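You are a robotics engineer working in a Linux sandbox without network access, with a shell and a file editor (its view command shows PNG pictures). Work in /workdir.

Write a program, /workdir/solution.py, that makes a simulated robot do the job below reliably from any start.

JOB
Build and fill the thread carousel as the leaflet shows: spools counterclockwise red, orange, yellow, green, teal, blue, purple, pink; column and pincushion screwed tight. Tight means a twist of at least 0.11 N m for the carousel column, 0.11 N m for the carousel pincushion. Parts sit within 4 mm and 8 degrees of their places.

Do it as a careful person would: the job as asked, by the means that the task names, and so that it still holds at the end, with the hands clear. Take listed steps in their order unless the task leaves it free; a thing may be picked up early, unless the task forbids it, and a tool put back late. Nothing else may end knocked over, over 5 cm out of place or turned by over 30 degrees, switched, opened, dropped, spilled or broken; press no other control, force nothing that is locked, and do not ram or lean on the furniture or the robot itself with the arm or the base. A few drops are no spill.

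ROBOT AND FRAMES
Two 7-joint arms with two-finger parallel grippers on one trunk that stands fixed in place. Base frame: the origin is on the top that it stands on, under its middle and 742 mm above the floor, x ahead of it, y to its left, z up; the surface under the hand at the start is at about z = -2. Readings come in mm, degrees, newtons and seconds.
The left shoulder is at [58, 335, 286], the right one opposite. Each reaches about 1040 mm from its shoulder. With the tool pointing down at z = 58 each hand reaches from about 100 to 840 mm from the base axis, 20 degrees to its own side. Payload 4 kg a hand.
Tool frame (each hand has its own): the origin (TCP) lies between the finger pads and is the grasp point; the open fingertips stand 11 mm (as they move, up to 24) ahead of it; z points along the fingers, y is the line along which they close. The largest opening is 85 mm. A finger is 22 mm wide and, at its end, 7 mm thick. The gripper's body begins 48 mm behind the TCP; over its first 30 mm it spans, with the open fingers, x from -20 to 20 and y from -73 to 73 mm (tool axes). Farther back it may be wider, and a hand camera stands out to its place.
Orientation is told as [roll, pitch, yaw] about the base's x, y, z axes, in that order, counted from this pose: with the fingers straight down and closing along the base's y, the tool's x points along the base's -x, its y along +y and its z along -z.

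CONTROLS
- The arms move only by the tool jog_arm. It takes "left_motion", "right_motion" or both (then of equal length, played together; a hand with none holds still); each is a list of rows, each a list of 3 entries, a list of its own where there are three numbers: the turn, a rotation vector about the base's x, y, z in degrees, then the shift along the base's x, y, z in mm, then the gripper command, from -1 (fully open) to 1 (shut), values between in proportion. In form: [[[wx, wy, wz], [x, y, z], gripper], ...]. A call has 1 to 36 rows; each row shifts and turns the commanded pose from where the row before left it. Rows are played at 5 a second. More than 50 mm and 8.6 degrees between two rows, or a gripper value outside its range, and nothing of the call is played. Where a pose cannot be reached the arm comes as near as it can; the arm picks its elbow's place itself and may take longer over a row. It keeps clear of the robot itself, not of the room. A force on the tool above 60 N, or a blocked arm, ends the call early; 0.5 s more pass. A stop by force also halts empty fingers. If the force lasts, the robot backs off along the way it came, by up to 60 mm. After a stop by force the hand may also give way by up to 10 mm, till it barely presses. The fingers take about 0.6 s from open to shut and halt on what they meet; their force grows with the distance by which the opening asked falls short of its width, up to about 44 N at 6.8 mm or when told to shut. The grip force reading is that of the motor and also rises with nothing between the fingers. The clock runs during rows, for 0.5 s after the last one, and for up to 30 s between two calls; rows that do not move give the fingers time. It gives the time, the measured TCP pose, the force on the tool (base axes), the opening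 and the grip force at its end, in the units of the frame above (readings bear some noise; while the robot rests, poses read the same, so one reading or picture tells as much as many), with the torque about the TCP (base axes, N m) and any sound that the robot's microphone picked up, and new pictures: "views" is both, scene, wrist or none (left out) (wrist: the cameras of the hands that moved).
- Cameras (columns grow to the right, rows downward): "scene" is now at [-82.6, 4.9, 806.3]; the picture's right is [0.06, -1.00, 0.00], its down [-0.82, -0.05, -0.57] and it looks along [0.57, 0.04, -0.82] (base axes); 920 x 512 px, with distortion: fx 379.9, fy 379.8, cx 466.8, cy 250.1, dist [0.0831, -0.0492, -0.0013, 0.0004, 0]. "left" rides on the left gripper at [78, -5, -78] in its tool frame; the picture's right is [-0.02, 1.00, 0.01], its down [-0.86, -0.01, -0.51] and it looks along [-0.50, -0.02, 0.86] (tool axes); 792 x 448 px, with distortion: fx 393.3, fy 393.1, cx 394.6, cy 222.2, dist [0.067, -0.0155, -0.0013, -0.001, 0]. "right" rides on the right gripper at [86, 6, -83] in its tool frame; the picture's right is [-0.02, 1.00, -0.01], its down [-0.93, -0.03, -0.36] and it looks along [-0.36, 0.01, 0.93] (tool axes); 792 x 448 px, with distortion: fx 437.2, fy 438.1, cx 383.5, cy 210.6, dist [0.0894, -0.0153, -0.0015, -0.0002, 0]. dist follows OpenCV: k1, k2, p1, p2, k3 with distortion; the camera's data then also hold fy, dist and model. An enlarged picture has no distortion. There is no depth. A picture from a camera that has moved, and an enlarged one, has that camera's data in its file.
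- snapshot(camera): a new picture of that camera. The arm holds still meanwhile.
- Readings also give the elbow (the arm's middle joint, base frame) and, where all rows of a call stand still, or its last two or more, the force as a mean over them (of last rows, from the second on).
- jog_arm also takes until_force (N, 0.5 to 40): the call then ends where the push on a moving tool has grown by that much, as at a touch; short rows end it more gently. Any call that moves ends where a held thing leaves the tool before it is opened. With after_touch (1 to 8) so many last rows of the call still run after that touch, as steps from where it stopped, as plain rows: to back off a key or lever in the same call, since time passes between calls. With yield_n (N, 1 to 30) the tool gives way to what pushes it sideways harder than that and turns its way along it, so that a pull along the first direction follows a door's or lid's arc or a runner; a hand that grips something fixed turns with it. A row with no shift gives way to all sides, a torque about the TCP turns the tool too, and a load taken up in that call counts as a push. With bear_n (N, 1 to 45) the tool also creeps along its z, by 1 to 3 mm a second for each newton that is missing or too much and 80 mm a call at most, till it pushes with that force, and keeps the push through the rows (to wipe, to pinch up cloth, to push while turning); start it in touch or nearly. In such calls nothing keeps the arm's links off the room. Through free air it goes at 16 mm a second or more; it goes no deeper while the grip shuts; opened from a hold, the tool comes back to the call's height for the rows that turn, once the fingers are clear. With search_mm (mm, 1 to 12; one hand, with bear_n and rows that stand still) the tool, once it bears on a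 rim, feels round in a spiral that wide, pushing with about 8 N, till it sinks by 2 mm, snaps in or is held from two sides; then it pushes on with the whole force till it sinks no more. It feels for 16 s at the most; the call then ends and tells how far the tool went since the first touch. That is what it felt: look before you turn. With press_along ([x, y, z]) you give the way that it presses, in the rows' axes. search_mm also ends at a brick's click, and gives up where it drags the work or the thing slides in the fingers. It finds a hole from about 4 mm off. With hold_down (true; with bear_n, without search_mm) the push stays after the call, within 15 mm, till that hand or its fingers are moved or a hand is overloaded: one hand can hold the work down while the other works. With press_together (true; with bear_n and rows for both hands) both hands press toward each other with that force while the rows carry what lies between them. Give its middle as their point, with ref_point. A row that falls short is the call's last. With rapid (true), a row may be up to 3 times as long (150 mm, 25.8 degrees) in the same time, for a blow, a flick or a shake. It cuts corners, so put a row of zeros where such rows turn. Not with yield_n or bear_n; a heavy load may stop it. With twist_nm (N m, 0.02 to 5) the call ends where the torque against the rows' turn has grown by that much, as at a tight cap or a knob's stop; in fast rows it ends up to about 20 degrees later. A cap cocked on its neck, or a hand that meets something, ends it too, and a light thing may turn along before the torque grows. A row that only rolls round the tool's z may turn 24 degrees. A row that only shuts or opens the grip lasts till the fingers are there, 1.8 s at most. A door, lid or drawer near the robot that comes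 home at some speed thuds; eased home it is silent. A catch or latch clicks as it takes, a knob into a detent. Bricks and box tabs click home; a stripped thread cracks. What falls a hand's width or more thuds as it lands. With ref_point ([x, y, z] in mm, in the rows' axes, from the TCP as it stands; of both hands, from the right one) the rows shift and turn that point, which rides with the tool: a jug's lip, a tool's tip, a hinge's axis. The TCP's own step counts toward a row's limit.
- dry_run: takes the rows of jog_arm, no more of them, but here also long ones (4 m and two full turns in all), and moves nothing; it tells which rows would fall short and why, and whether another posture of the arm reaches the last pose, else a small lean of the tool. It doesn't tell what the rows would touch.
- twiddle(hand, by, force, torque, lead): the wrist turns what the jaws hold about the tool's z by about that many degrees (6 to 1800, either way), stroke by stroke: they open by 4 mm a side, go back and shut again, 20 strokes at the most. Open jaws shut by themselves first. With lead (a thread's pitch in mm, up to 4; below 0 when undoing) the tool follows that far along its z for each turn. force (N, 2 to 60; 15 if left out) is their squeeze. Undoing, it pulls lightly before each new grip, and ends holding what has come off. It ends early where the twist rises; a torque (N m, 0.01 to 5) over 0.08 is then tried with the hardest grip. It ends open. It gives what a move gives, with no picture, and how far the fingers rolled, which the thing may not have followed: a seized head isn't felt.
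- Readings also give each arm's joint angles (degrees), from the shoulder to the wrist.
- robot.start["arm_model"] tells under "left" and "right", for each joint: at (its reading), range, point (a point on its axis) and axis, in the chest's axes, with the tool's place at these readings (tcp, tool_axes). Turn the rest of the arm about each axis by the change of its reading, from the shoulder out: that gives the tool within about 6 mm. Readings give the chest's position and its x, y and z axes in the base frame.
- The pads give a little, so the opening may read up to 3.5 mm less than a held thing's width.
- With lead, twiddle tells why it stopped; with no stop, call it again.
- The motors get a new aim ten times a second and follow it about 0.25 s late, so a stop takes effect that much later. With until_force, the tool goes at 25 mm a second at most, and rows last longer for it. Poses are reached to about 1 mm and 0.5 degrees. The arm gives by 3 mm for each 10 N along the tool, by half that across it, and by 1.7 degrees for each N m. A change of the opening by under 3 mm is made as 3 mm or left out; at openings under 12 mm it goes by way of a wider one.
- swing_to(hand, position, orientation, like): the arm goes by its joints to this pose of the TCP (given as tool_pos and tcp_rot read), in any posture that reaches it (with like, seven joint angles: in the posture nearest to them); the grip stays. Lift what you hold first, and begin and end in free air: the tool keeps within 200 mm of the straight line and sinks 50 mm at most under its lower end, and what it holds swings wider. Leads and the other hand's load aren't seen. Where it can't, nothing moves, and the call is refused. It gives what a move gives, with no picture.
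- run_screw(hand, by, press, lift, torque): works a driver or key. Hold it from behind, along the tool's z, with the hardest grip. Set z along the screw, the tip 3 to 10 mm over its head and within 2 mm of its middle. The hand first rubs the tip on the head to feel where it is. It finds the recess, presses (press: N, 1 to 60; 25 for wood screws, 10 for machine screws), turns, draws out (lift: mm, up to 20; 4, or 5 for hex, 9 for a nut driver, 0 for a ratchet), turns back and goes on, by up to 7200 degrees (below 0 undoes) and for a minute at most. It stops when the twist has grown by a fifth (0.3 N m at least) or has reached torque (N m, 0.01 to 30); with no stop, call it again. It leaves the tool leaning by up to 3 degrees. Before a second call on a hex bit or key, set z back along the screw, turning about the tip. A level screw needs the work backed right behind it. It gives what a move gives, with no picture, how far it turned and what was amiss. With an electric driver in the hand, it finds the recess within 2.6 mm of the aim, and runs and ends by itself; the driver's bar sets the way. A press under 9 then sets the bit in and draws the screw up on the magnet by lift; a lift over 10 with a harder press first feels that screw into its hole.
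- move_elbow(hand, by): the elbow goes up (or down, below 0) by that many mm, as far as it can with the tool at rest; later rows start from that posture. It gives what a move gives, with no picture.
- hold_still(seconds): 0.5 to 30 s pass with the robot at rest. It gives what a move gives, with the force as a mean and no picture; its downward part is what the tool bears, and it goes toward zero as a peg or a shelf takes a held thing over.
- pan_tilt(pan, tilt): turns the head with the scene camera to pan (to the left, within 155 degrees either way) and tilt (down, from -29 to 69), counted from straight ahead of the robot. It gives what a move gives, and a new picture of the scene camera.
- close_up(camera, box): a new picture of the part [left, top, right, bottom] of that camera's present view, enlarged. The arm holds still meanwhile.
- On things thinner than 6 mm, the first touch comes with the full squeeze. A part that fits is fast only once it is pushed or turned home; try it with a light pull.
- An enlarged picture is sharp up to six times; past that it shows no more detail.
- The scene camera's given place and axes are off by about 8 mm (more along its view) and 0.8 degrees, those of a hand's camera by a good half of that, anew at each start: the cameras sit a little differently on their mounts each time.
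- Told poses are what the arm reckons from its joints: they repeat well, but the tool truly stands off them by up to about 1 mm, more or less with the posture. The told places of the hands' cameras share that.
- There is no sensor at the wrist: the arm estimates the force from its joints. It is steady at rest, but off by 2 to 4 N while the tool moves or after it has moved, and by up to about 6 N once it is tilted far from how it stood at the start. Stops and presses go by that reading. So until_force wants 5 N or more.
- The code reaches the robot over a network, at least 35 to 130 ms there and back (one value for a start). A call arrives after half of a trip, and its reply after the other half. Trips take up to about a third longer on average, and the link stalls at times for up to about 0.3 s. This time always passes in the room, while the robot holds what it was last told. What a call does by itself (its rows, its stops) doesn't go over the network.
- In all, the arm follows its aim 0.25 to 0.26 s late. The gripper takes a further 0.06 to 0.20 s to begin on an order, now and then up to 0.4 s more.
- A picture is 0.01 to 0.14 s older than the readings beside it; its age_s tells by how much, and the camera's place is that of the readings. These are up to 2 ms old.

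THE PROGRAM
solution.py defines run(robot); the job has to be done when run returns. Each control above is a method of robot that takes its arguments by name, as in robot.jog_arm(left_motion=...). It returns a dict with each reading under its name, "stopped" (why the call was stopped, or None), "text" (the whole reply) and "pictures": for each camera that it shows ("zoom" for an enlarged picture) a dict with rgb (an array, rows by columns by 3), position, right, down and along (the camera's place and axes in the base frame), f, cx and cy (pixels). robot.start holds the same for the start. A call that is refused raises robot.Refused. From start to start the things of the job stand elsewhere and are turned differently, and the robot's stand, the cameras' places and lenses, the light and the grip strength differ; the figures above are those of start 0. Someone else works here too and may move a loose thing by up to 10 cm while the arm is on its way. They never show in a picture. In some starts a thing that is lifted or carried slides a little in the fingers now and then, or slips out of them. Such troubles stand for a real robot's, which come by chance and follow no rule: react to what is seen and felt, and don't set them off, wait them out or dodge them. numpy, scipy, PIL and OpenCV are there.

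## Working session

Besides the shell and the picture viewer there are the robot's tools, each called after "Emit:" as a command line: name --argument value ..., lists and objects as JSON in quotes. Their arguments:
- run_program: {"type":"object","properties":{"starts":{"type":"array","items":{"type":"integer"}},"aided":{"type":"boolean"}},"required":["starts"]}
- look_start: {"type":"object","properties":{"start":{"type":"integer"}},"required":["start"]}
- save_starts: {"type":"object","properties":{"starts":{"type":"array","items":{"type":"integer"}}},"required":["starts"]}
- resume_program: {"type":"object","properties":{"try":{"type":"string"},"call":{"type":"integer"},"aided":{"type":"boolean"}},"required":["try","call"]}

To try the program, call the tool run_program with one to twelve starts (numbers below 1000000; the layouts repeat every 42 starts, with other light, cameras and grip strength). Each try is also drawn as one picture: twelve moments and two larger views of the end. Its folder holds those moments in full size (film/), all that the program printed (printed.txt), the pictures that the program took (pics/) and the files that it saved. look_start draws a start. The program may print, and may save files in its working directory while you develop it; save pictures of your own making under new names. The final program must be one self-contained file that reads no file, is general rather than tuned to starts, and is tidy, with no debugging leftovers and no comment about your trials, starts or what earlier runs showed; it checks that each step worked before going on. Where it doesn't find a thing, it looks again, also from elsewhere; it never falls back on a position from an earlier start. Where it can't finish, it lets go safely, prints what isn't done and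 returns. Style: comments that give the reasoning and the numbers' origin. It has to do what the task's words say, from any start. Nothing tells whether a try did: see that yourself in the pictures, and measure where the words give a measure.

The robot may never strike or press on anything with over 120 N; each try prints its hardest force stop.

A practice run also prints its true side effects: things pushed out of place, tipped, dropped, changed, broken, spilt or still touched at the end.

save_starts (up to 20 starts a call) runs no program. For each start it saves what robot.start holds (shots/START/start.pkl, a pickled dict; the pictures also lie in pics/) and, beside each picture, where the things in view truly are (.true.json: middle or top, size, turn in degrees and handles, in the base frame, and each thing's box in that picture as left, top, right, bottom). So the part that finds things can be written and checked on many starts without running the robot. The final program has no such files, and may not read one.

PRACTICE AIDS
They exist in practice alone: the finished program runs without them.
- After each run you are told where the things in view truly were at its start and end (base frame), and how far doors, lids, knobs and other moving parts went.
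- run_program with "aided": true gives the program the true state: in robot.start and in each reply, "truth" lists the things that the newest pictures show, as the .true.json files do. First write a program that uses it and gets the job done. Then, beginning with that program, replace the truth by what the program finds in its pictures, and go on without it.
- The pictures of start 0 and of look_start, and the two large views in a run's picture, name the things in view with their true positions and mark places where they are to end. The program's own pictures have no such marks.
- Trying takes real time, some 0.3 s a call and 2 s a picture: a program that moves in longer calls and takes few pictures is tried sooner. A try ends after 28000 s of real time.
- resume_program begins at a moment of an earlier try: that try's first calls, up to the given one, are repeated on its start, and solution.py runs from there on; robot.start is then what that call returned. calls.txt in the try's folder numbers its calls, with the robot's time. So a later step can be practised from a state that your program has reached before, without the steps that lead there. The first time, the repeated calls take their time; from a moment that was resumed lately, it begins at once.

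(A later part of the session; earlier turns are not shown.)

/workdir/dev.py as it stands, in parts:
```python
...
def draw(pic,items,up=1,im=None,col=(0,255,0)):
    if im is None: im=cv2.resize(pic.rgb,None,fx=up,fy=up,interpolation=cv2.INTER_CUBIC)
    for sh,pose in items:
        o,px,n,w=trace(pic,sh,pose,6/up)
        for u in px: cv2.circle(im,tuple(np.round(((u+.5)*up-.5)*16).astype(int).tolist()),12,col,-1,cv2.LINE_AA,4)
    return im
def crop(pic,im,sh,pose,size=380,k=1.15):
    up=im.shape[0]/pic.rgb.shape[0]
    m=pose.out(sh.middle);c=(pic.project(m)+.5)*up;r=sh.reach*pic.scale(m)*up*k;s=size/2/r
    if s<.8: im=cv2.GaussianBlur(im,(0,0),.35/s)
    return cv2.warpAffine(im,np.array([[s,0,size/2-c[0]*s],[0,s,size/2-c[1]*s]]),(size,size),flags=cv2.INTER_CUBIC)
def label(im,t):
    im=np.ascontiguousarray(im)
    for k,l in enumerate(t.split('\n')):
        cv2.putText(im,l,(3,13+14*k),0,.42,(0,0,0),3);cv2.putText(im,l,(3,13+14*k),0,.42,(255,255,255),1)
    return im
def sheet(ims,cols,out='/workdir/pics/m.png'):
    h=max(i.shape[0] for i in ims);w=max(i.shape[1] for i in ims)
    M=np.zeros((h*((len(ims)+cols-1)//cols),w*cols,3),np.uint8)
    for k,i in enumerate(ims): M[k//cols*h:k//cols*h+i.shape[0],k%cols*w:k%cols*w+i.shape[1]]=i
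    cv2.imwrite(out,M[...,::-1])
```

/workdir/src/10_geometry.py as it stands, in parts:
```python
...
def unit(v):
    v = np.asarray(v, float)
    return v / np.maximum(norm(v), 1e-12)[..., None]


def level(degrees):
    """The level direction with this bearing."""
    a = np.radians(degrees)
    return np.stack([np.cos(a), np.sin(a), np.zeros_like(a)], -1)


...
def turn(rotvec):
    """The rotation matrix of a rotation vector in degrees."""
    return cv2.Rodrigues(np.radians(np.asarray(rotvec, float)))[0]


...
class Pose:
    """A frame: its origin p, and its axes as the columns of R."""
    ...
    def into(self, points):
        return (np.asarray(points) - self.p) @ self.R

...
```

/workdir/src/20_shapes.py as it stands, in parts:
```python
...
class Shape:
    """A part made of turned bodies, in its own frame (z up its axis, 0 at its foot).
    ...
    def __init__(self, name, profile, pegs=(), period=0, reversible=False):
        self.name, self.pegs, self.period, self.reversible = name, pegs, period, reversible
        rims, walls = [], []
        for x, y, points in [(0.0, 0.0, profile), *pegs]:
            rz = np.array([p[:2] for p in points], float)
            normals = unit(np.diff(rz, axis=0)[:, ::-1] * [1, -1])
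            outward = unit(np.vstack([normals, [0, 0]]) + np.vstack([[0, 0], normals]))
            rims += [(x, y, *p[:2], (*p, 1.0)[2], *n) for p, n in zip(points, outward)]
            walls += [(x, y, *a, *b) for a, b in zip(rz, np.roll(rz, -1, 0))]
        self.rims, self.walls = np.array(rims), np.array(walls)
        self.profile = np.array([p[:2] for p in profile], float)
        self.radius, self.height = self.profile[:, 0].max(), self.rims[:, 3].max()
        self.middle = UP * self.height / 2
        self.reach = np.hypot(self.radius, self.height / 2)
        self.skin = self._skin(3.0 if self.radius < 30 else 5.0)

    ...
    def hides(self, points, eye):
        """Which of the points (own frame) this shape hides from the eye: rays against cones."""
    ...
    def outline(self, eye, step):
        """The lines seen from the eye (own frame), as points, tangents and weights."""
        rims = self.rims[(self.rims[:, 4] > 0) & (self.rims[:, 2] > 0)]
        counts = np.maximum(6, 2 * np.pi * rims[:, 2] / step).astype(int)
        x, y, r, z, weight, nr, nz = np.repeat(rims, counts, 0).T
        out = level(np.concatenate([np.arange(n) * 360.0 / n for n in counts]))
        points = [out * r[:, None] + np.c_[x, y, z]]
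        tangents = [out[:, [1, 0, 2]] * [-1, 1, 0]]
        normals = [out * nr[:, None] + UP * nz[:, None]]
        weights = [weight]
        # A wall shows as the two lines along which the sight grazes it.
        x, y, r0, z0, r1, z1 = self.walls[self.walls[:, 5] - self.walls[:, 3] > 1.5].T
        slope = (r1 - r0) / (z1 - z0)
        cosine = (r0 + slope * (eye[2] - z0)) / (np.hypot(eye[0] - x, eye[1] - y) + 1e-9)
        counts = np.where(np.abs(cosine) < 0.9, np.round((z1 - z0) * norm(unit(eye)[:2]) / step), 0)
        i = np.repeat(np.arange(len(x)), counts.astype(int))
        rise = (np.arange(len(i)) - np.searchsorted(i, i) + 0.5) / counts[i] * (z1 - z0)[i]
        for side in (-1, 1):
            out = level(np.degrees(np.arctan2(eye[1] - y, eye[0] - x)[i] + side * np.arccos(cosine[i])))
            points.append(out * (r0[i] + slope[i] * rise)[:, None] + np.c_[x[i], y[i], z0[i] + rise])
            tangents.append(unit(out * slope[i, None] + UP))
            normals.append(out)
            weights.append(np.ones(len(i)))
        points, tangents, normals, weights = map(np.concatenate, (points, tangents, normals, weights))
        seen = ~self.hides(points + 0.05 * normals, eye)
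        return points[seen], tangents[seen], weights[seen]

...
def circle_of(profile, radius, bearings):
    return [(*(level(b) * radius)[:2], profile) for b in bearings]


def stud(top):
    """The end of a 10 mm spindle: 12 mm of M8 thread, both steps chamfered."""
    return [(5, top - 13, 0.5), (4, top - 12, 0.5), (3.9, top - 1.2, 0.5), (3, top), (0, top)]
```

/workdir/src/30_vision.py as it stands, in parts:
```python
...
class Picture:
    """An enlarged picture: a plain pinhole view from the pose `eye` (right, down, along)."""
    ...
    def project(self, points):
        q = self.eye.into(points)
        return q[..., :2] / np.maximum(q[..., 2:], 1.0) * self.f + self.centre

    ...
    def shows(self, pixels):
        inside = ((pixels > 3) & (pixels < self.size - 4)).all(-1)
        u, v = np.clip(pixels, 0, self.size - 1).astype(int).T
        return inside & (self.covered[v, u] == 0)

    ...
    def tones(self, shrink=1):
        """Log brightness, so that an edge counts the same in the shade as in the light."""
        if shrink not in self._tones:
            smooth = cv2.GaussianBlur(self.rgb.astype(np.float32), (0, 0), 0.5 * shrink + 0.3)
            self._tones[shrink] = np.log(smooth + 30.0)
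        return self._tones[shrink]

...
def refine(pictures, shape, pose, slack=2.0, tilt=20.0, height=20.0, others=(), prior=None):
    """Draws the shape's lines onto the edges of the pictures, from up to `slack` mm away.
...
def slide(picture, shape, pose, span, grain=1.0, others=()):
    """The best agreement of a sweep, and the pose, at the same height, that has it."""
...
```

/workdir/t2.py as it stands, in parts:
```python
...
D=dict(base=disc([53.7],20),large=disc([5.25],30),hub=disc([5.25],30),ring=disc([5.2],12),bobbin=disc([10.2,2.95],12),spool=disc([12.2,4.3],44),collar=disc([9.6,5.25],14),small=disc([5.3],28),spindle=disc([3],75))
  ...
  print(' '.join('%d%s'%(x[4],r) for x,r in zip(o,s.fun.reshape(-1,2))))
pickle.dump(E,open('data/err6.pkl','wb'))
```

```bash
cd /workdir; cat >> t2.py <<'E'
P={'base':[446.4,-4.5],'bobbin':[489.9,-179.9],'large':[447.2,-322.2],'ring':[652.1,-307.3],'collar':[369.9,136.2],'small':[383.8,300],'spool':[626,34.1]}
X=[(n,p) for n,p in P.items()]+[('bobbin',[440,98]),('spool',[598,129]),('spool',[512,135]),('spool',[462,159])]
E={'left':np.array([2,-2.5,-2,-.15,0,0]),'right':np.array([-1.1,5.3,-8,0,.18,.22])}
for h in E:
  for it in range(2):
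    o=[]
    for i,l in enumerate(L):
        if l['hand']!=h: continue
        pic=Picture(l['pic'],Pose(E[h][:3],turn(E[h][3:])))
        for k,(n,p) in enumerate(X):
            sh=D[n];p=Pose([*p,5+(n=='collar')*2])
            if not pic.shows(pic.project(p.out(sh.skin))).all(): continue
            p=slide(pic,sh,p,3,.3)[1];f=refine([pic],sh,p,slack=.5,tilt=.3)
            if f.score>.7:o.append((k,pic,pic.project(f.pose.out(UP*sh.height)),f.pose.out(UP*sh.height)))
    for usef in(1,0):
        names=sorted({x[0] for x in o})
        x0=np.r_[E[h],0,np.concatenate([[x[3] for x in o if x[0]==n][0] for n in names])]
        def res(x):
            e=Pose(x[:3],turn(x[3:6]));r=[x[6:7]*1e-3]
            for n,pic,u,_ in o:
                q=(pic.told@e).into(x[7+3*names.index(n):][:3])
                r.append(250*(q[:2]/q[2]*(1+usef*x[6]/100)-(u-pic.centre)/pic.f))
            return np.concatenate(r)
        s=least_squares(res,x0,loss='cauchy',f_scale=.2)
        print(h,len(o),s.x[:7],'med',np.median(abs(s.fun)),s.cost,{X[n][0]+str(n):s.x[7+3*k:][:3] for k,n in enumerate(names)})
    E[h]=s.x[:6]
pickle.dump(E,open('data/err6.pkl','wb'))
E
python3 t2.py | tail -8
```

```text
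left 17 [ 2.56 -3.34 -2.38 -0.41 -0.11 -0.13 -0.47] med 0.04247513120984956 0.08976923969009624 {'base0': array([446.8 ,  -5.09,  23.47]), 'collar4': array([370.13, 136.45,  21.46]), 'small5': array([383.97, 299.86,  32.38]), 'spool6': array([625.98,  34.17,  49.27]), 'bobbin7': array([440.38,  97.5 ,  16.8 ])}
left 17 [ 2.62 -3.54 -3.06 -0.47 -0.13 -0.12 -0.  ] med 0.04130863958258339 0.09004894084856258 {'base0': array([446.83,  -4.99,  23.44]), 'collar4': array([370.16, 136.53,  21.41]), 'small5': array([383.99, 299.93,  32.31]), 'spool6': array([625.98,  34.17,  49.29]), 'bobbin7': array([440.45,  97.41,  16.83])}
left 16 [ 2.77 -3.16 -2.83 -0.34 -0.17 -0.23 -0.56] med 0.04295502387121654 0.08244228056706347 {'base0': array([446.87,  -5.19,  23.52]), 'collar4': array([370.19, 136.31,  21.56]), 'small5': array([384.  , 299.71,  32.43]), 'spool6': array([626.  ,  34.18,  49.2 ]), 'bobbin7': array([442.15,  96.66,  22.51])}
left 16 [ 2.84 -3.39 -3.63 -0.41 -0.19 -0.22 -0.  ] med 0.03666920780115608 0.08284425180849346 {'base0': array([446.9 ,  -5.08,  23.49]), 'collar4': array([370.22, 136.41,  21.5 ]), 'small5': array([384.02, 299.8 ,  32.36]), 'spool6': array([626.  ,  34.17,  49.23]), 'bobbin7': array([451.73,  92.05,  49.83])}
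right 38 [-1.27  4.12 -8.47 -0.25  0.21 -0.16  0.33] med 0.07403033087817544 0.3821668938048626 {'base0': array([446.12,  -4.51,  24.74]), 'bobbin1': array([ 489.93, -179.94,   17.  ]), 'large2': array([ 447.13, -322.18,   34.82]), 'ring3': array([ 652.06, -307.43,   17.04]), 'bobbin7': array([440.15,  98.2 ,  16.92])}
right 38 [-1.24  4.28 -7.65 -0.21  0.21 -0.15 -0.  ] med 0.0743029722062897 0.38400721792735854 {'base0': array([446.14,  -4.51,  24.81]), 'bobbin1': array([ 489.93, -179.94,   16.96]), 'large2': array([ 447.13, -322.18,   34.81]), 'ring3': array([ 652.06, -307.43,   17.02]), 'bobbin7': array([440.16,  98.21,  16.9 ])}
right 38 [-1.14  4.27 -7.58 -0.21  0.18 -0.15 -0.03] med 0.07126414390894176 0.3786520236352458 {'base0': array([446.15,  -4.45,  24.83]), 'bobbin1': array([ 489.92, -179.94,   16.96]), 'large2': array([ 447.14, -322.18,   34.83]), 'ring3': array([ 652.06, -307.43,   17.02]), 'bobbin7': array([440.18,  98.21,  16.92])}
right 38 [-1.14  4.26 -7.64 -0.21  0.18 -0.15  0.  ] med 0.0703719345281674 0.378662523993833 {'base0': array([446.15,  -4.45,  24.82]), 'bobbin1': array([ 489.92, -179.94,   16.96]), 'large2': array([ 447.14, -322.18,   34.83]), 'ring3': array([ 652.06, -307.43,   17.02]), 'bobbin7': array([440.18,  98.21,  16.92])}
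```

```bash
cd /workdir; cat > t3.py <<'E'
exec(open('dev.py').read())
from scipy.ndimage import maximum_filter
L=pickle.load(open('data/geo0.pkl','rb'))+pickle.load(open('data/geo1.pkl','rb'))
E=pickle.load(open('data/err6.pkl','rb'))
E['left']=np.array([2.44,-3.35,-2.8,-.45,-.07,0])
err={h:Pose(e[:3],turn(e[3:])) for h,e in E.items()}
def pics(*names,hand=None): return [Picture(l['pic'],err[l['hand']]) for l in L if l['name'] in names and hand in(None,l['hand'])]
def hough(ps,axes,rs,zs):
    A=np.zeros((len(zs),len(rs)),'f4')
    for c in axes:
      for p in ps:
        t=p.tones(1);gx=cv2.Scharr(t,-1,1,0)/32;gy=cv2.Scharr(t,-1,0,1)/32
        m=np.sqrt((gx*gx+gy*gy).mean(2))+1e-6
        F=np.dstack([(gx*gx-gy*gy).mean(2),2*(gx*gy).mean(2)])/(m*(cv2.dilate(m,np.ones((5,5)))+.02))[...,None]
        for a in range(0,360,10):
            P=np.array(c)+level(a)*rs[None,:,None]+UP*zs[:,None,None]
            u=p.project(P);d=unit(p.project(P+.01*level(a+90))-u)
            f=cv2.remap(F,u.astype('f4'),None,cv2.INTER_LINEAR)
            v=-(f[...,0]*(d[...,0]**2-d[...,1]**2)+f[...,1]*2*d[...,0]*d[...,1])
            A+=np.maximum(v,0)**3
    return A/36/len(ps)/len(axes)
ims=[]
def show(name,ps,axes,r0,r1,z0,z1,st):
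    rs=np.arange(r0,r1,st);zs=np.arange(z1,z0,-st)
    A=hough(ps,axes,rs,zs)
    pk=np.argwhere((A==maximum_filter(A,int(.7/st)|1))&(A>max(.04,.2*A.max())))
    pk=sorted(pk,key=lambda k:-A[tuple(k)])[:12]
    print(name,axes[0],' '.join('(%.2f,%.2f:%.2f)'%(rs[j],zs[i],A[i,j]) for i,j in pk))
    s=330/max(A.shape)
    ims.append(label(cv2.resize(cv2.applyColorMap((255*np.sqrt(A/A.max())).astype('u1'),cv2.COLORMAP_INFERNO)[...,::-1],None,fx=s,fy=s),name))
def ax(ps,sh,xy,yaw=0):
    f=refine(ps,sh,Pose([*xy,5],turn(UP*yaw)),slack=2,tilt=.01,height=.01);return f.pose
if __name__=='__main__':
    show('base',pics('base',hand='right'),[[446.15,-4.45,5]],48,74,-3,23,.1)
    show('stud',pics('spindle'),[[446.15,-4.45,5]],1,8,58,78,.05)
    show('large',pics('large'),[[447.14,-322.18,5]],82,94,-3,12,.1)
    show('hub',pics('hub'),[[447.14,-322.18,5]],2,24,4,33,.1)
    show('ring',pics('ring'),[[652.06,-307.43,5]],2,19,-3,15,.06)
    show('bobbin',pics('bobbin'),[[489.92,-179.94,5]],1,12,-2,14,.05)
    show('column',pics('column'),[ax(pics('column'),COLUMN,[628,-264]).p],1,16,-3,110,.15)
    show('cushion',pics('cushion'),[ax(pics('cushion'),CUSHION,[542,-143.5]).p],10,28,-3,44,.15)
    show('spool',pics('spool'),[[626,34.15,5]],2,17,-3,47,.08)
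    show('thimble',pics('thimble'),[ax(pics('thimble'),THIMBLE,[612,-40]).p],2,12,-3,24,.06)
    show('collar',pics('collar'),[[370,136.35,5]],2,13,-3,19,.06)
    show('small',pics('small'),[[383.9,300,5]],54,64,-3,12,.1)
    show('smallhub',pics('small'),[[383.9,300,5]],2,24,3,31,.1)
    show('baseL',pics('base',hand='left'),[[446.7,-4.5,5]],48,74,-3,23,.1)
    sheet(ims,5)
E
time python3 t3.py
```

```text
base [446.15, -4.45, 5] (69.90,9.80:0.37) (54.00,19.90:0.25) (58.00,14.90:0.18) (71.50,3.90:0.11) (57.00,18.50:0.10) (71.80,2.80:0.10) (72.80,5.40:0.10) (56.10,21.80:0.08) (65.40,13.70:0.08) (55.90,12.90:0.08) (63.10,19.80:0.07)
stud [446.15, -4.45, 5] (4.95,62.00:0.18) (2.95,75.10:0.16) (4.05,73.70:0.12) (3.95,63.10:0.11) (4.25,72.55:0.10) (4.85,63.70:0.09) (4.15,63.70:0.09) (4.30,71.30:0.07) (4.75,65.10:0.07) (5.80,64.30:0.06) (4.90,58.35:0.06) (4.25,71.85:0.06)
large [447.14, -322.18, 5] (90.00,7.60:0.28) (91.60,3.30:0.11) (90.20,1.80:0.09) (92.30,4.30:0.09) (92.50,0.30:0.08) (92.30,0.90:0.08) (93.40,-2.30:0.07)
hub [447.14, -322.18, 5] (5.30,30.10:0.41) (17.10,30.10:0.16) (18.10,29.10:0.16) (17.80,28.30:0.11) (4.60,28.20:0.11) (5.30,27.60:0.10) (20.10,9.20:0.10) (5.30,24.20:0.09) (4.40,29.60:0.09) (3.40,25.40:0.09) (17.30,28.60:0.08) (4.30,30.70:0.08)
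ring [652.06, -307.43, 5] (5.30,12.18:0.29) (17.00,11.10:0.22) (17.06,1.20:0.13) (16.04,12.18:0.11) (16.94,-0.06:0.10) (4.70,9.48:0.08) (4.22,12.90:0.06) (2.66,13.74:0.06) (5.24,1.14:0.06)
bobbin [489.92, -179.94, 5] (3.00,12.05:0.38) (10.55,12.05:0.26) (10.55,1.05:0.11) (10.45,0.05:0.10) (2.70,7.10:0.09) (2.30,12.40:0.08) (2.70,6.20:0.08) (2.45,10.65:0.08) (10.50,-0.50:0.08) (2.85,4.10:0.08)
column [ 627.52 -264.78    5.  ] (13.00,49.25:0.18) (3.10,106.25:0.18) (13.00,48.50:0.17) (12.10,50.30:0.16) (12.85,0.20:0.14) (3.85,104.15:0.10) (13.00,22.25:0.09) (13.00,23.90:0.09) (13.15,24.35:0.09) (4.90,50.30:0.09) (12.70,-1.90:0.08) (12.55,-2.50:0.08)
cushion [ 541.81 -144.07    5.  ] (22.30,1.25:0.14) (22.15,0.05:0.12) (23.95,22.40:0.09) (22.60,28.40:0.09) (23.80,23.30:0.09) (21.40,16.40:0.08) (23.50,24.80:0.08) (23.05,26.45:0.07) (23.50,2.15:0.07) (22.60,17.30:0.07) (24.10,2.60:0.06) (23.95,18.20:0.06)
spool [626, 34.15, 5] (3.28,44.36:0.34) (12.24,44.52:0.33) (4.48,44.52:0.31) (14.80,44.36:0.20) (15.36,41.32:0.17) (14.32,5.72:0.17) (2.88,43.16:0.14) (15.36,3.72:0.14) (14.80,39.64:0.11) (14.88,0.84:0.11) (3.36,41.88:0.09) (3.84,42.84:0.09)
thimble [612.48 -40.17   5.  ] (7.28,21.24:0.14) (9.68,0.36:0.13) (9.74,2.52:0.12) (9.14,17.34:0.07) (8.42,19.38:0.07) (8.84,16.74:0.07) (9.20,15.90:0.06) (8.72,18.30:0.06) (2.12,15.48:0.05) (10.94,9.54:0.05) (10.70,8.70:0.05) (2.78,16.20:0.05)
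collar [370, 136.35, 5] (5.24,15.64:0.32) (10.88,14.62:0.28) (9.92,15.58:0.23) (10.16,16.42:0.16) (10.88,0.64:0.12) (10.82,-0.26:0.10) (11.06,16.36:0.09) (10.64,12.10:0.08) (5.18,0.88:0.08) (9.56,17.74:0.08) (9.38,18.34:0.07) (12.20,1.54:0.07)
small [383.9, 300, 5] (59.60,6.40:0.22) (58.50,7.50:0.13) (59.60,1.40:0.11) (59.50,-1.00:0.08) (60.70,3.10:0.08) (58.80,9.00:0.08) (60.70,1.50:0.07) (60.40,1.00:0.07) (58.60,5.40:0.07) (61.30,1.30:0.06) (62.40,1.90:0.05) (59.10,2.90:0.05)
smallhub [383.9, 300, 5] (5.20,27.30:0.58) (17.90,26.20:0.18) (16.90,27.30:0.16) (4.60,25.50:0.15)
baseL [446.7, -4.5, 5] (69.30,9.80:0.35) (53.50,19.90:0.21) (57.50,15.00:0.18) (71.50,3.20:0.10) (68.90,-0.30:0.09) (69.30,0.30:0.09) (69.50,2.80:0.08) (57.10,18.50:0.07)
real	0m18.004s
user	0m18.034s
sys	0m0.228s
```

View /workdir/pics/m.png

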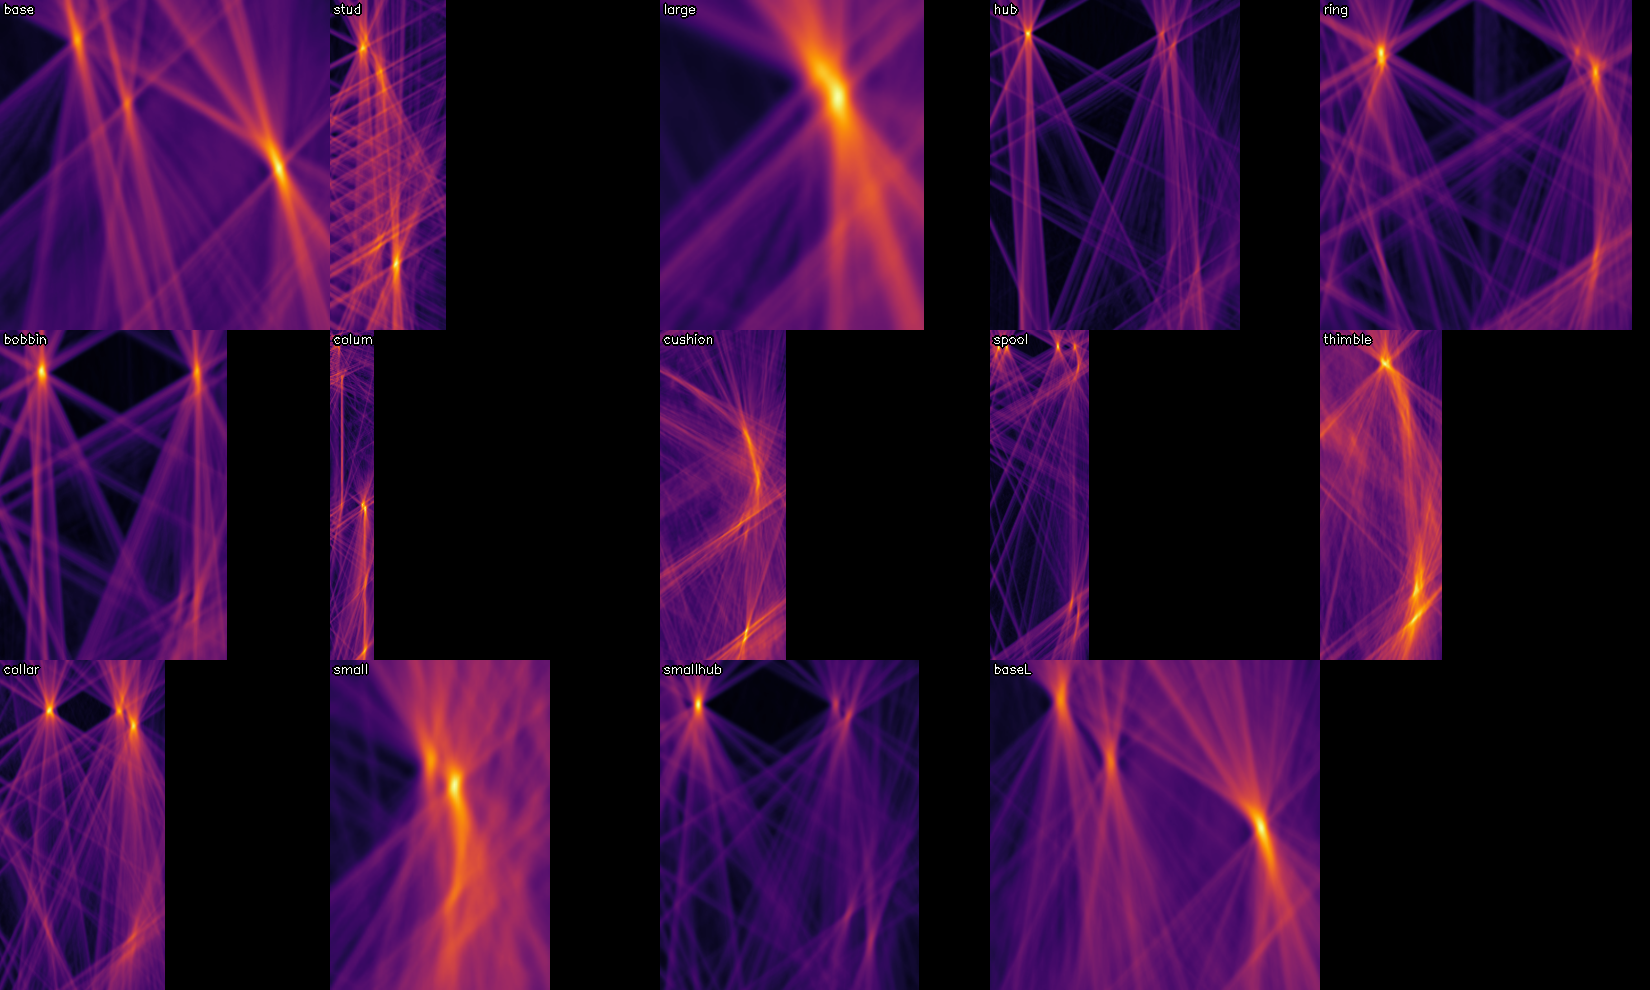

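```bash
cd /workdir; sed -i 's/-2.8,-.45/-4.9,-.45/' t3.py; cat > t4.py <<'E'
exec(open('t3.py').read().split("if __name__")[0])
def pins(name,ps,c,yaws,zs,rs,Rs):
    best=[]
    for R in Rs:
      for dy in(-.3,0,.3):
        A=hough(ps,[np.array(c)+R*level(y+dy) for y in yaws],rs,zs);best.append((A.max(),R,dy))
    best.sort();print(best[-3:]);_,R,dy=best[-1]
    return [np.array(c)+R*level(y+dy) for y in yaws]
a=pins('lp',pics('large'),[447.14,-322.18,5],np.arange(36,396,90.),np.array([39.8,40,40.2]),np.arange(1.5,3,.1),np.arange(66,70.1,.5))
show('lpin',pics('large'),a,.5,5,34,43,.05)
a=pins('sp',pics('small'),[383.9,300,4.3],np.arange(38.1,396,120.),np.arange(20,26,.25),np.arange(1.3,3,.1),np.arange(42,46.1,.5))
show('spin',pics('small'),a,.5,5,6,27,.05)
a=pins('sp',pics('small'),[383.9,300,4.3],np.arange(98.1,396,120.),np.arange(18,26,.25),np.arange(3.5,7,.1),np.arange(42,46.1,.5))
show('speg',pics('small'),a,2,9,6,27,.05)
show('spool',pics('spool'),[[626,34.15,5.35]],2,17,-3,47,.08)
show('thimble',pics('thimble'),[ax(pics('thimble'),THIMBLE,[612,-40]).p+UP*.3],2,12,-3,24,.06)
show('collar',pics('collar'),[[370,136.35,4.6]],2,13,-3,19,.06)
show('baseL',pics('base',hand='left'),[[446.7,-4.5,5]],48,74,-3,23,.1)
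E
time python3 t4.py
```

```text
[(np.float32(0.08212928), np.float64(68.5), 0), (np.float32(0.083522655), np.float64(68.0), 0.3), (np.float32(0.090269394), np.float64(68.0), 0)]
lpin [ 502.15 -282.21    5.  ] (2.85,38.45:0.13) (1.75,39.90:0.09) (2.50,36.50:0.06) (0.75,37.20:0.05) (3.05,34.70:0.04)
[(np.float32(0.10082764), np.float64(44.0), 0.3), (np.float32(0.1077664), np.float64(44.0), -0.3), (np.float32(0.11522659), np.float64(44.0), 0)]
spin [418.53 327.15   4.3 ] (2.65,23.55:0.12) (2.60,8.50:0.11) (1.75,24.65:0.06) (2.70,14.30:0.05) (2.40,20.90:0.05) (2.70,12.90:0.04) (2.70,15.75:0.04) (2.65,18.65:0.04)
[(np.float32(0.12897728), np.float64(44.0), 0.3), (np.float32(0.13254471), np.float64(44.0), -0.3), (np.float32(0.14484358), np.float64(44.0), 0)]
speg [377.7  343.56   4.3 ] (6.15,21.55:0.15) (6.05,8.55:0.10) (4.25,23.70:0.09) (6.20,9.65:0.09) (6.15,14.45:0.05) (7.65,8.75:0.04) (7.60,9.95:0.04) (6.15,17.80:0.04)
spool [626, 34.15, 5.35] (3.28,44.28:0.33) (12.40,44.36:0.31) (4.56,44.36:0.30) (14.96,44.20:0.20) (15.44,41.16:0.17) (14.40,5.16:0.16) (15.44,3.24:0.14) (2.96,43.32:0.14) (14.96,39.48:0.11) (14.96,0.28:0.11) (15.60,42.68:0.10) (3.92,42.84:0.09)
thimble [612.7  -40.16   5.3 ] (7.34,21.18:0.15) (10.16,2.46:0.13) (10.10,0.36:0.12) (9.56,-0.18:0.11) (9.62,2.04:0.11) (9.98,4.44:0.08) (9.02,17.34:0.08) (8.36,19.08:0.07) (10.64,1.86:0.06) (7.34,23.22:0.06) (11.06,3.30:0.05) (2.36,15.54:0.05)
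collar [370, 136.35, 4.6] (5.06,16.72:0.17) (10.70,15.58:0.15) (10.28,16.90:0.14) (10.94,16.78:0.14) (5.30,17.92:0.14) (9.80,16.60:0.13) (5.60,17.02:0.12) (9.92,17.86:0.12) (10.28,18.82:0.12) (10.28,18.16:0.12) (10.70,14.50:0.11) (11.18,17.50:0.11)
baseL [446.7, -4.5, 5] (69.70,10.30:0.29) (53.90,20.30:0.15) (57.90,15.70:0.14) (71.90,3.80:0.10) (71.20,2.80:0.09) (70.00,1.30:0.08) (57.80,12.90:0.08) (57.40,19.10:0.07) (57.20,13.90:0.07) (56.60,12.20:0.06) (70.00,2.70:0.06) (68.80,-1.40:0.06)
real	0m49.970s
user	0m49.903s
sys	0m0.292s
```

```bash
cd /workdir; cat > src/22_dims.py <<'E'
# Sizes in mm, measured on the parts with calibrated hand cameras.
BORE = 5.3
BASE = Shape("base", [(0, 0), (70, 0, 0.3), (70, 10), (66, 14, 0), (58, 15), (54, 20), (5, 20, 0.3), *stud(75)])
RING = Shape("bearing ring", [(BORE, 0, 0.5), (16, 0, 0.5), (17, 1), (17, 11), (16, 12, 0.5), (BORE, 12)],
             reversible=True)
LARGE = Shape("large turntable",
              [(BORE, 0, 0.3), (89, 0, 0), (90, 1, 0.4), (90, 7), (89, 8, 0.6), (20, 8, 0.2), (18, 10, 0),
               (18, 29), (17, 30, 0.6), (BORE, 30, 2)],
              circle_of([(2.9, 8, 0.4), (2.9, 38.8, 0.7), (1.75, 40, 0.7), (0, 40)], 68, range(0, 360, 45)),
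              period=45)
SPOOL = Shape("spool", [(3.3, 0), (4.55, -0.1), (12.4, -0.1), (15, 0, 0.7), (15.5, 1, 0.4), (15.5, 3, 0.7),
                        (14.4, 4.6, 0.5), (14.4, 39.4, 0.5), (15.5, 41, 0.7), (15.5, 43, 0.4), (15, 44, 0.7),
                        (12.4, 44.1), (4.55, 44.1), (3.3, 44)], reversible=True)
COLUMN = Shape("column", [(4, 0), (12.2, 0, 0.3), (13, 0.8, 0.7), (13, 22, 0.3), (11.7, 23.5, 0), (13, 25, 0.3),
                          (13, 49), (12, 50, 0.7), (5, 50, 0.5), *stud(106)])
SMALL = Shape("small turntable",
              [(BORE, 0, 0.3), (59, 0, 0), (60, 1, 0.4), (60, 7), (59, 8, 0.6), (20, 8, 0.2), (18, 10, 0),
               (18, 27), (17, 28, 0.6), (BORE, 28, 2)],
              circle_of([(2.7, 8, 0.4), (2.7, 24, 0.7), (1.7, 25, 0.7), (0, 25)], 44, (0, 120, 240))
              + circle_of([(6.2, 8, 0.4), (6.2, 22), (4.2, 24, 0.7), (0, 24)], 44, (60, 180, 300)),
              period=120)
BOBBIN = Shape("bobbin", [(3, 0), (10.5, 0), (10.5, 1, 0.5), (9.7, 1, 0.4), (9.7, 11, 0.4), (10.5, 11, 0.5),
                          (10.5, 12), (3, 12)], reversible=True)
THIMBLE = Shape("thimble", [(7, 0), (9.8, 0, 0.7), (9.8, 2, 0.7), (9.4, 2.5, 0), (8.9, 17, 0), (8.3, 19.3, 0),
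                            (7.3, 21, 0.7), (0, 22)])
COLLAR = Shape("collar", [(BORE, 0), (10, 0, 0.7), (11, 1), (11, 15), (10, 16, 0.7), (BORE, 16)], reversible=True)
CUSHION = Shape("pincushion", [(4, 0), (21, 0, 0.3), (22, 1), (22, 15, 0.7), (21, 16, 0.5), (19, 16, 0),
                               (23.3, 22.5, 0), (23.2, 26, 0), (21.5, 30, 0), (17, 35, 0), (9, 38, 0), (0, 38)])

E
cat > t5.py <<'E'
exec(open('t3.py').read().split("def hough")[0])
S=dict(base=BASE,large=LARGE,column=COLUMN,ring=RING,cushion=CUSHION,bobbin=BOBBIN,spool=SPOOL,thimble=THIMBLE,collar=COLLAR,small=SMALL)
ims=[]
for i,l in enumerate(L):
    if l['name'] not in S: continue
    sh=S[l['name']];pic=Picture(l['pic'],err[l['hand']]);t=time.time()
    best=max((slide(pic,sh,Pose([*l['c'][:2],5],turn(UP*y)),15,1.0 if sh.radius<30 else 2) for y in range(0,max(sh.period,1),4)),key=lambda a:a[0])
    f=refine([pic],sh,best[1],slack=1.5 if sh.radius<30 else 3,tilt=10)
    print(i,l['name'],'%.2f %.2f'%(best[0],f.score),f.pose.p,'%.1f'%f.pose.tilt,end=' | ' if i%2 else '\n')
    if i in(4,16,23,35,38,39,50,56,53,55,68,65): ims.append(crop(pic,draw(pic,[(sh,f.pose)],2),sh,f.pose,390,1.02)[::-1,::-1])
sheet(ims,4)
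E
python3 t5.py
```

```text
0 base 0.67 0.64 [446.35  -4.32   4.81] 0.1
1 base 0.80 0.73 [446.29  -4.66   4.86] 0.1 | 2 base 0.69 0.68 [446.36  -4.3    4.87] 0.1
3 base 0.72 0.66 [446.35  -4.19   4.75] 0.1 | 4 base 0.77 0.71 [446.42  -4.38   4.9 ] 0.1
5 base 0.83 0.81 [446.03  -4.44   4.48] 0.3 | 12 large 0.77 0.57 [ 447.1  -322.19    5.32] 0.4
13 large 0.73 0.50 [ 447.24 -322.48    5.44] 0.1 | 14 large 0.74 0.52 [ 447.24 -322.23    5.53] 0.3
15 large 0.74 0.59 [ 446.94 -322.29    5.4 ] 0.5 | 16 large 0.75 0.60 [ 447.12 -322.25    5.2 ] 0.2
17 large 0.82 0.57 [ 447.33 -321.85    5.52] 0.3 | 22 column 0.70 0.61 [ 627.76 -264.94    4.79] 0.5
23 column 0.65 0.55 [ 628.26 -262.26    3.68] 0.1 | 24 column 0.54 0.59 [ 627.5  -264.46    4.82] 0.1
25 column 0.56 0.59 [ 627.77 -264.45    5.16] 0.1 | 26 column 0.70 0.60 [ 627.61 -266.21    3.1 ] 0.3
27 column 0.65 0.52 [ 627.66 -264.51    4.83] 0.0 | 28 ring 0.89 0.72 [ 652.05 -307.13    4.83] 0.2
29 ring 0.64 0.56 [ 651.98 -306.53    5.3 ] 0.1 | 30 ring 0.93 0.69 [ 652.11 -307.51    5.05] 0.2
31 ring 0.95 0.80 [ 652.13 -307.4     5.09] 0.1 | 32 ring 0.84 0.73 [ 651.84 -307.55    5.23] 0.2
33 ring 0.84 0.72 [ 652.37 -307.44    5.22] 0.2 | 34 cushion 0.78 0.62 [ 540.26 -145.18    6.36] 0.3
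35 cushion 0.83 0.67 [ 541.39 -145.87    6.28] 0.3 | 36 cushion 0.89 0.67 [ 541.78 -145.37    8.37] 0.2
37 cushion 0.78 0.40 [ 540.55 -143.26    5.15] 1.9 | 38 cushion 0.87 0.59 [ 541.61 -143.39    4.86] 0.6
39 cushion 0.89 0.67 [ 541.58 -142.82    8.19] 0.2 | 40 bobbin 0.87 0.72 [ 490.05 -180.01    4.83] 0.2
41 bobbin 0.70 0.59 [ 489.66 -179.73    5.  ] 0.1 | 42 bobbin 0.81 0.68 [ 490.11 -179.98    5.14] 0.4
43 bobbin 0.81 0.64 [ 489.94 -180.05    5.58] 0.3 | 44 bobbin 0.72 0.69 [ 489.95 -179.99    5.14] 0.3
45 bobbin 0.97 0.84 [ 489.84 -179.88    5.73] 0.4 | 46 spool 0.87 0.63 [626.14  33.92   5.99] 0.2
47 spool 0.81 0.63 [625.98  34.48   5.43] 0.1 | 48 spool 0.92 0.73 [626.09  34.2    5.29] 0.1
49 spool 0.95 0.75 [625.81  34.14   5.14] 0.1 | 50 spool 0.89 0.66 [626.43  34.27   5.44] 0.1
51 spool 0.93 0.71 [625.99  33.79   4.93] 0.1 | 52 thimble 0.86 0.54 [612.81 -38.64   8.71] 0.1
53 thimble 0.83 0.55 [612.61 -39.69   5.69] 0.1 | 54 thimble 0.94 0.53 [613.37 -40.03  10.57] 0.1
55 thimble 0.79 0.44 [612.63 -39.73   6.77] 2.0 | 56 thimble 0.82 0.54 [611.73 -41.12   6.68] 0.5
57 thimble 0.80 0.56 [611.24 -40.83   7.31] 0.7 | 58 collar 0.89 0.77 [369.79 136.19   4.14] 0.2
59 collar 0.86 0.73 [369.73 136.42   4.75] 0.2 | 60 collar 0.96 0.74 [369.7  136.2    4.45] 0.4
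61 collar 0.85 0.68 [369.22 135.46   4.2 ] 0.2 | 62 collar 0.81 0.75 [369.7  135.09   4.49] 0.0
63 collar 0.89 0.73 [369.89 135.41   4.57] 0.1 | 64 small 0.59 0.44 [383.59 299.3    4.51] 0.1
65 small 0.64 0.48 [383.85 299.31   4.54] 0.0 | 66 small 0.62 0.51 [383.54 299.73   4.53] 0.1
67 small 0.72 0.59 [383.8  300.08   4.47] 0.2 | 68 small 0.63 0.48 [383.98 299.83   4.86] 0.2
69 small 0.74 0.56 [383.85 300.17   4.22] 0.0 | 70 base 0.87 0.81 [446.9   -4.53   4.23] 0.2
71 base 0.71 0.65 [446.38  -4.4    4.9 ] 0.2 | 72 base 0.85 0.81 [446.6   -4.88   4.6 ] 0.2
73 base 0.77 0.70 [446.09  -4.71   4.9 ] 0.1 | 74 base 0.80 0.70 [446.39  -5.69   4.77] 0.3
75 base 0.65 0.54 [446.25  -5.41   4.51] 0.0 | 
```

View /workdir/pics/m.png

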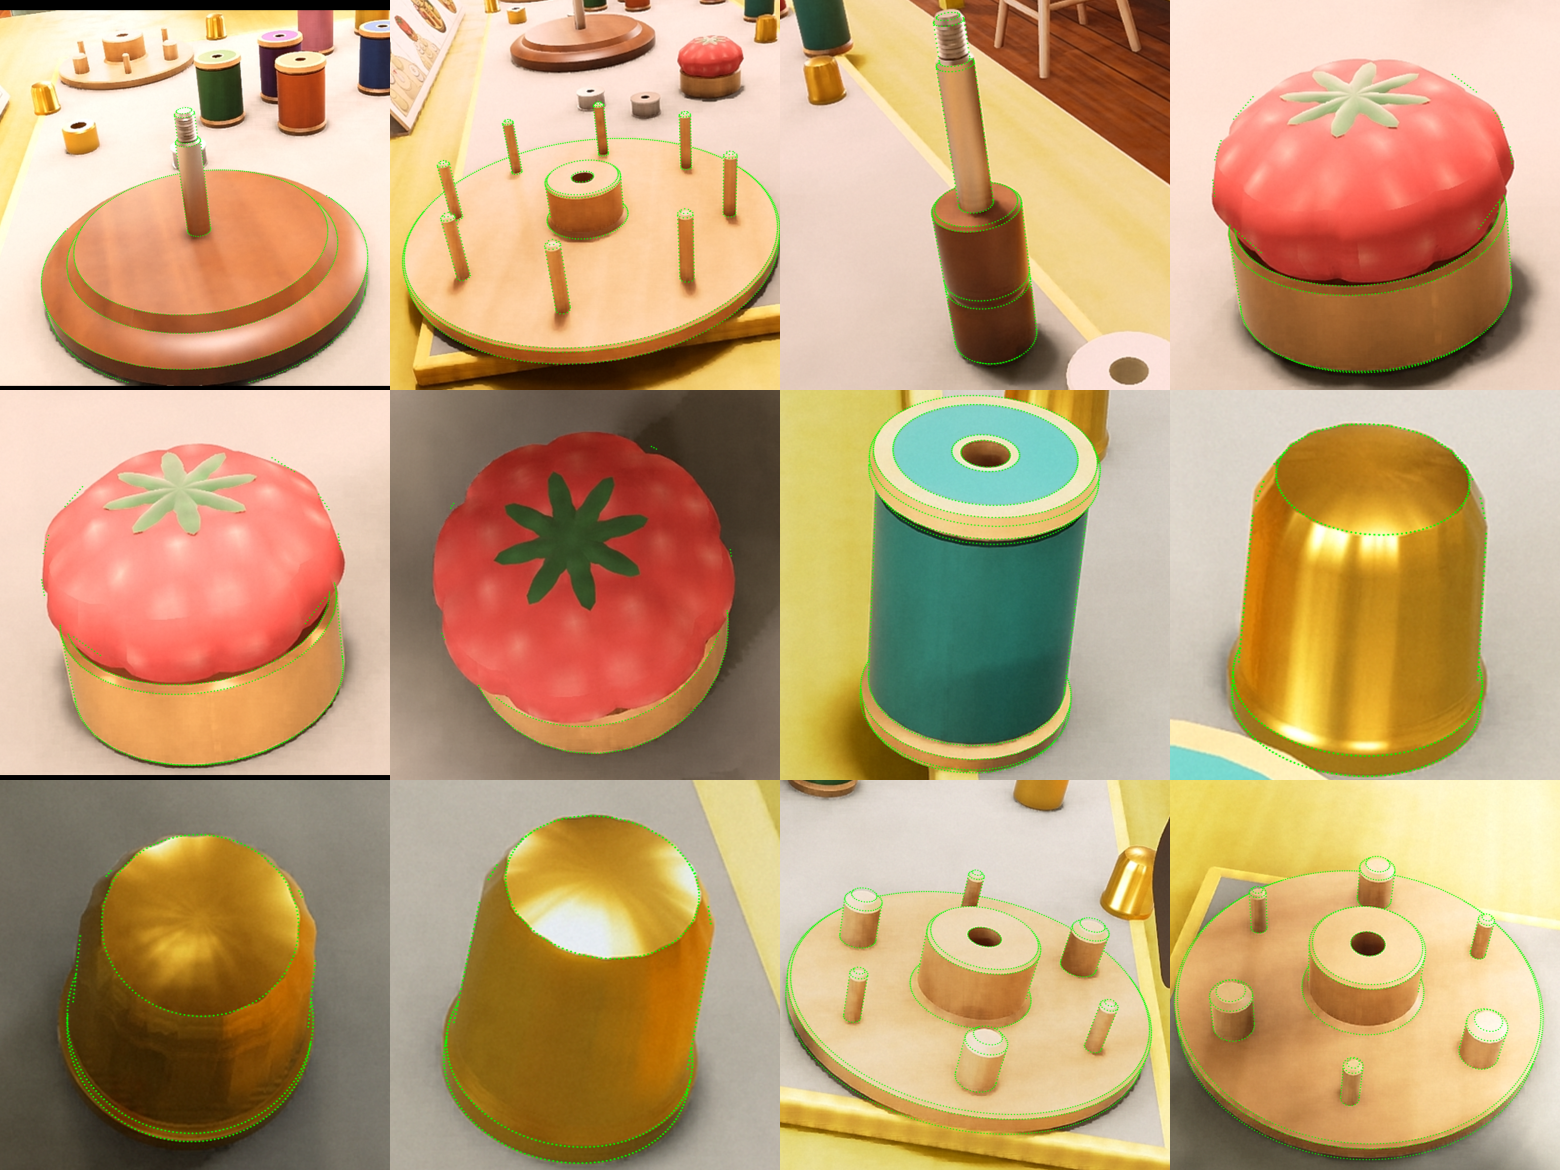

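```bash
cd /workdir; python3 - <<'E'
import re
s=open('src/20_shapes.py').read()
s=s.replace('''            outward = unit(np.vstack([normals, [0, 0]]) + np.vstack([[0, 0], normals]))
            rims += [(x, y, *p[:2], (*p, 1.0)[2], *n) for p, n in zip(points, outward)]
''','''            below, above = np.vstack([normals[:1], normals]), np.vstack([normals, normals[-1:]])
            rims += [(x, y, *p[:2], (*p, 1.0)[2], *a, *b) for p, a, b in zip(points, below, above)]
''')
s=s.replace('''        rims = self.rims[(self.rims[:, 4] > 0) & (self.rims[:, 2] > 0)]''','''        rims = self.rims[self.rims[:, 2] > 0]''')
s=s.replace('''x, y, r, z, weight, nr, nz = np.repeat''','''x, y, r, z, weight, ar, az, br, bz = np.repeat''')
s=s.replace('''        normals = [out * nr[:, None] + UP * nz[:, None]]
        weights = [weight]
''','''        below, above = out * ar[:, None] + UP * az[:, None], out * br[:, None] + UP * bz[:, None]
        normals = [unit(below + above)]
        # Even a smooth rim shows where the surface turns away from the eye.
        fold = (below * (eye - points[0])).sum(1) * (above * (eye - points[0])).sum(1) < 0
        weights = [np.maximum(weight, 0.6 * fold)]
''')
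s=s.replace('''        seen = ~self.hides(points + 0.05 * normals, eye)
''','''        seen = weights > 0
        seen[seen] = ~self.hides((points + 0.05 * normals)[seen], eye)
''')
open('src/20_shapes.py','w').write(s)
s=open('src/22_dims.py').read()
s=s.replace('''[(7, 0), (9.8, 0, 0.7), (9.8, 2, 0.7), (9.4, 2.5, 0), (8.9, 17, 0), (8.3, 19.3, 0),
                            (7.3, 21, 0.7), (0, 22)]''','''[(7, 0), (10.2, 0, 0.7), (10.2, 2, 0.7), (9.7, 2.8, 0), (9.1, 17, 0), (8.4, 19.3, 0),
                            (7.45, 21, 0.7), (0, 22)]''')
open('src/22_dims.py','w').write(s)
E
cat > tune.py <<'E'
exec(open('t3.py').read().split("def hough")[0])
def tune(name,prof,xy,free):
    ps=pics(name);prof=[list(p) for p in prof]
    def ev(poses=None):
        sh=Shape('x',prof)
        f=refine(ps,sh,Pose([*xy,5]),slack=1,tilt=.01,height=.01)
        fs=[refine([p],sh,f.pose,slack=.3,tilt=.05,height=.1) for p in ps]
        return sum(f.score*f.length for f in fs)/sum(f.length for f in fs)
    best=ev();print(best)
    for st in(.4,.2,.1,.05):
      for rep in range(2):
        for grp,k in free:
            for d in(-st,st):
                d*=1+k
                for i in grp: prof[i][k]+=d
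                v=ev()
                if v>best+.001: best=v
                else:
                    for i in grp: prof[i][k]-=d
      print(st,best,[tuple(round(x,2) for x in p) for p in prof])
tune('thimble',[(7, 0), (10.2, 0, 0.7), (10.2, 2, 0.7), (9.7, 2.8, 0), (9.1, 17, 0),(7.45, 21, 0.7), (0, 22)],[612.5,-40.2],[((1,),0),((2,),0),((2,),1),((3,),0),((4,),0),((4,),1),((5,),0),((5,),1)])
tune('cushion',[(4, 0), (21, 0, 0.3), (22, 1), (22, 15, 0.7), (21, 16, 0.5), (19, 16, 0),(23.3, 22.5, 0), (22, 29, 0), (17, 34, 0), (9, 37, 0), (0, 37)],[541.7,-144],[((1,2,3,4),0),((3,4),1),((6,),0),((7,),0),((8,),0),((8,),1),((9,10),1)])
E
time python3 tune.py
```

```text
0.455543950397048
0.4 0.5391787512164857 [(7, 0), (10.2, 0, 0.7), (10.2, 2.0, 0.7), (9.3, 2.8, 0), (9.1, 17.0, 0), (7.45, 21.0, 0.7), (0, 22)]
0.2 0.5391787512164857 [(7, 0), (10.2, 0, 0.7), (10.2, 2.0, 0.7), (9.3, 2.8, 0), (9.1, 17.0, 0), (7.45, 21.0, 0.7), (0, 22)]
0.1 0.6042158475076697 [(7, 0), (10.1, 0, 0.7), (10.2, 2.2, 0.7), (9.4, 2.8, 0), (9.0, 17.0, 0), (7.45, 20.8, 0.7), (0, 22)]
0.05 0.6052258567354061 [(7, 0), (10.1, 0, 0.7), (10.2, 2.2, 0.7), (9.4, 2.8, 0), (9.0, 17.1, 0), (7.45, 20.8, 0.7), (0, 22)]
0.45389958189439344
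0.4 0.5290559803900328 [(4, 0), (21.0, 0, 0.3), (22.0, 1), (22.0, 15.0, 0.7), (21.0, 16.0, 0.5), (19, 16, 0), (23.7, 22.5, 0), (22.4, 29, 0), (17.0, 34.0, 0), (9, 36.2, 0), (0, 36.2)]
0.2 0.5666303720141148 [(4, 0), (21.2, 0, 0.3), (22.2, 1), (22.2, 15.0, 0.7), (21.2, 16.0, 0.5), (19, 16, 0), (23.9, 22.5, 0), (22.4, 29, 0), (16.8, 34.0, 0), (9, 36.2, 0), (0, 36.2)]
0.1 0.5681433055906511 [(4, 0), (21.2, 0, 0.3), (22.2, 1), (22.2, 15.2, 0.7), (21.2, 16.2, 0.5), (19, 16, 0), (23.9, 22.5, 0), (22.4, 29, 0), (16.8, 34.0, 0), (9, 36.2, 0), (0, 36.2)]
0.05 0.5744352222731377 [(4, 0), (21.2, 0, 0.3), (22.2, 1), (22.2, 15.1, 0.7), (21.2, 16.1, 0.5), (19, 16, 0), (23.9, 22.5, 0), (22.4, 29, 0), (16.8, 34.0, 0), (9, 36.2, 0), (0, 36.2)]
real	0m16.230s
user	0m16.175s
sys	0m0.184s
```

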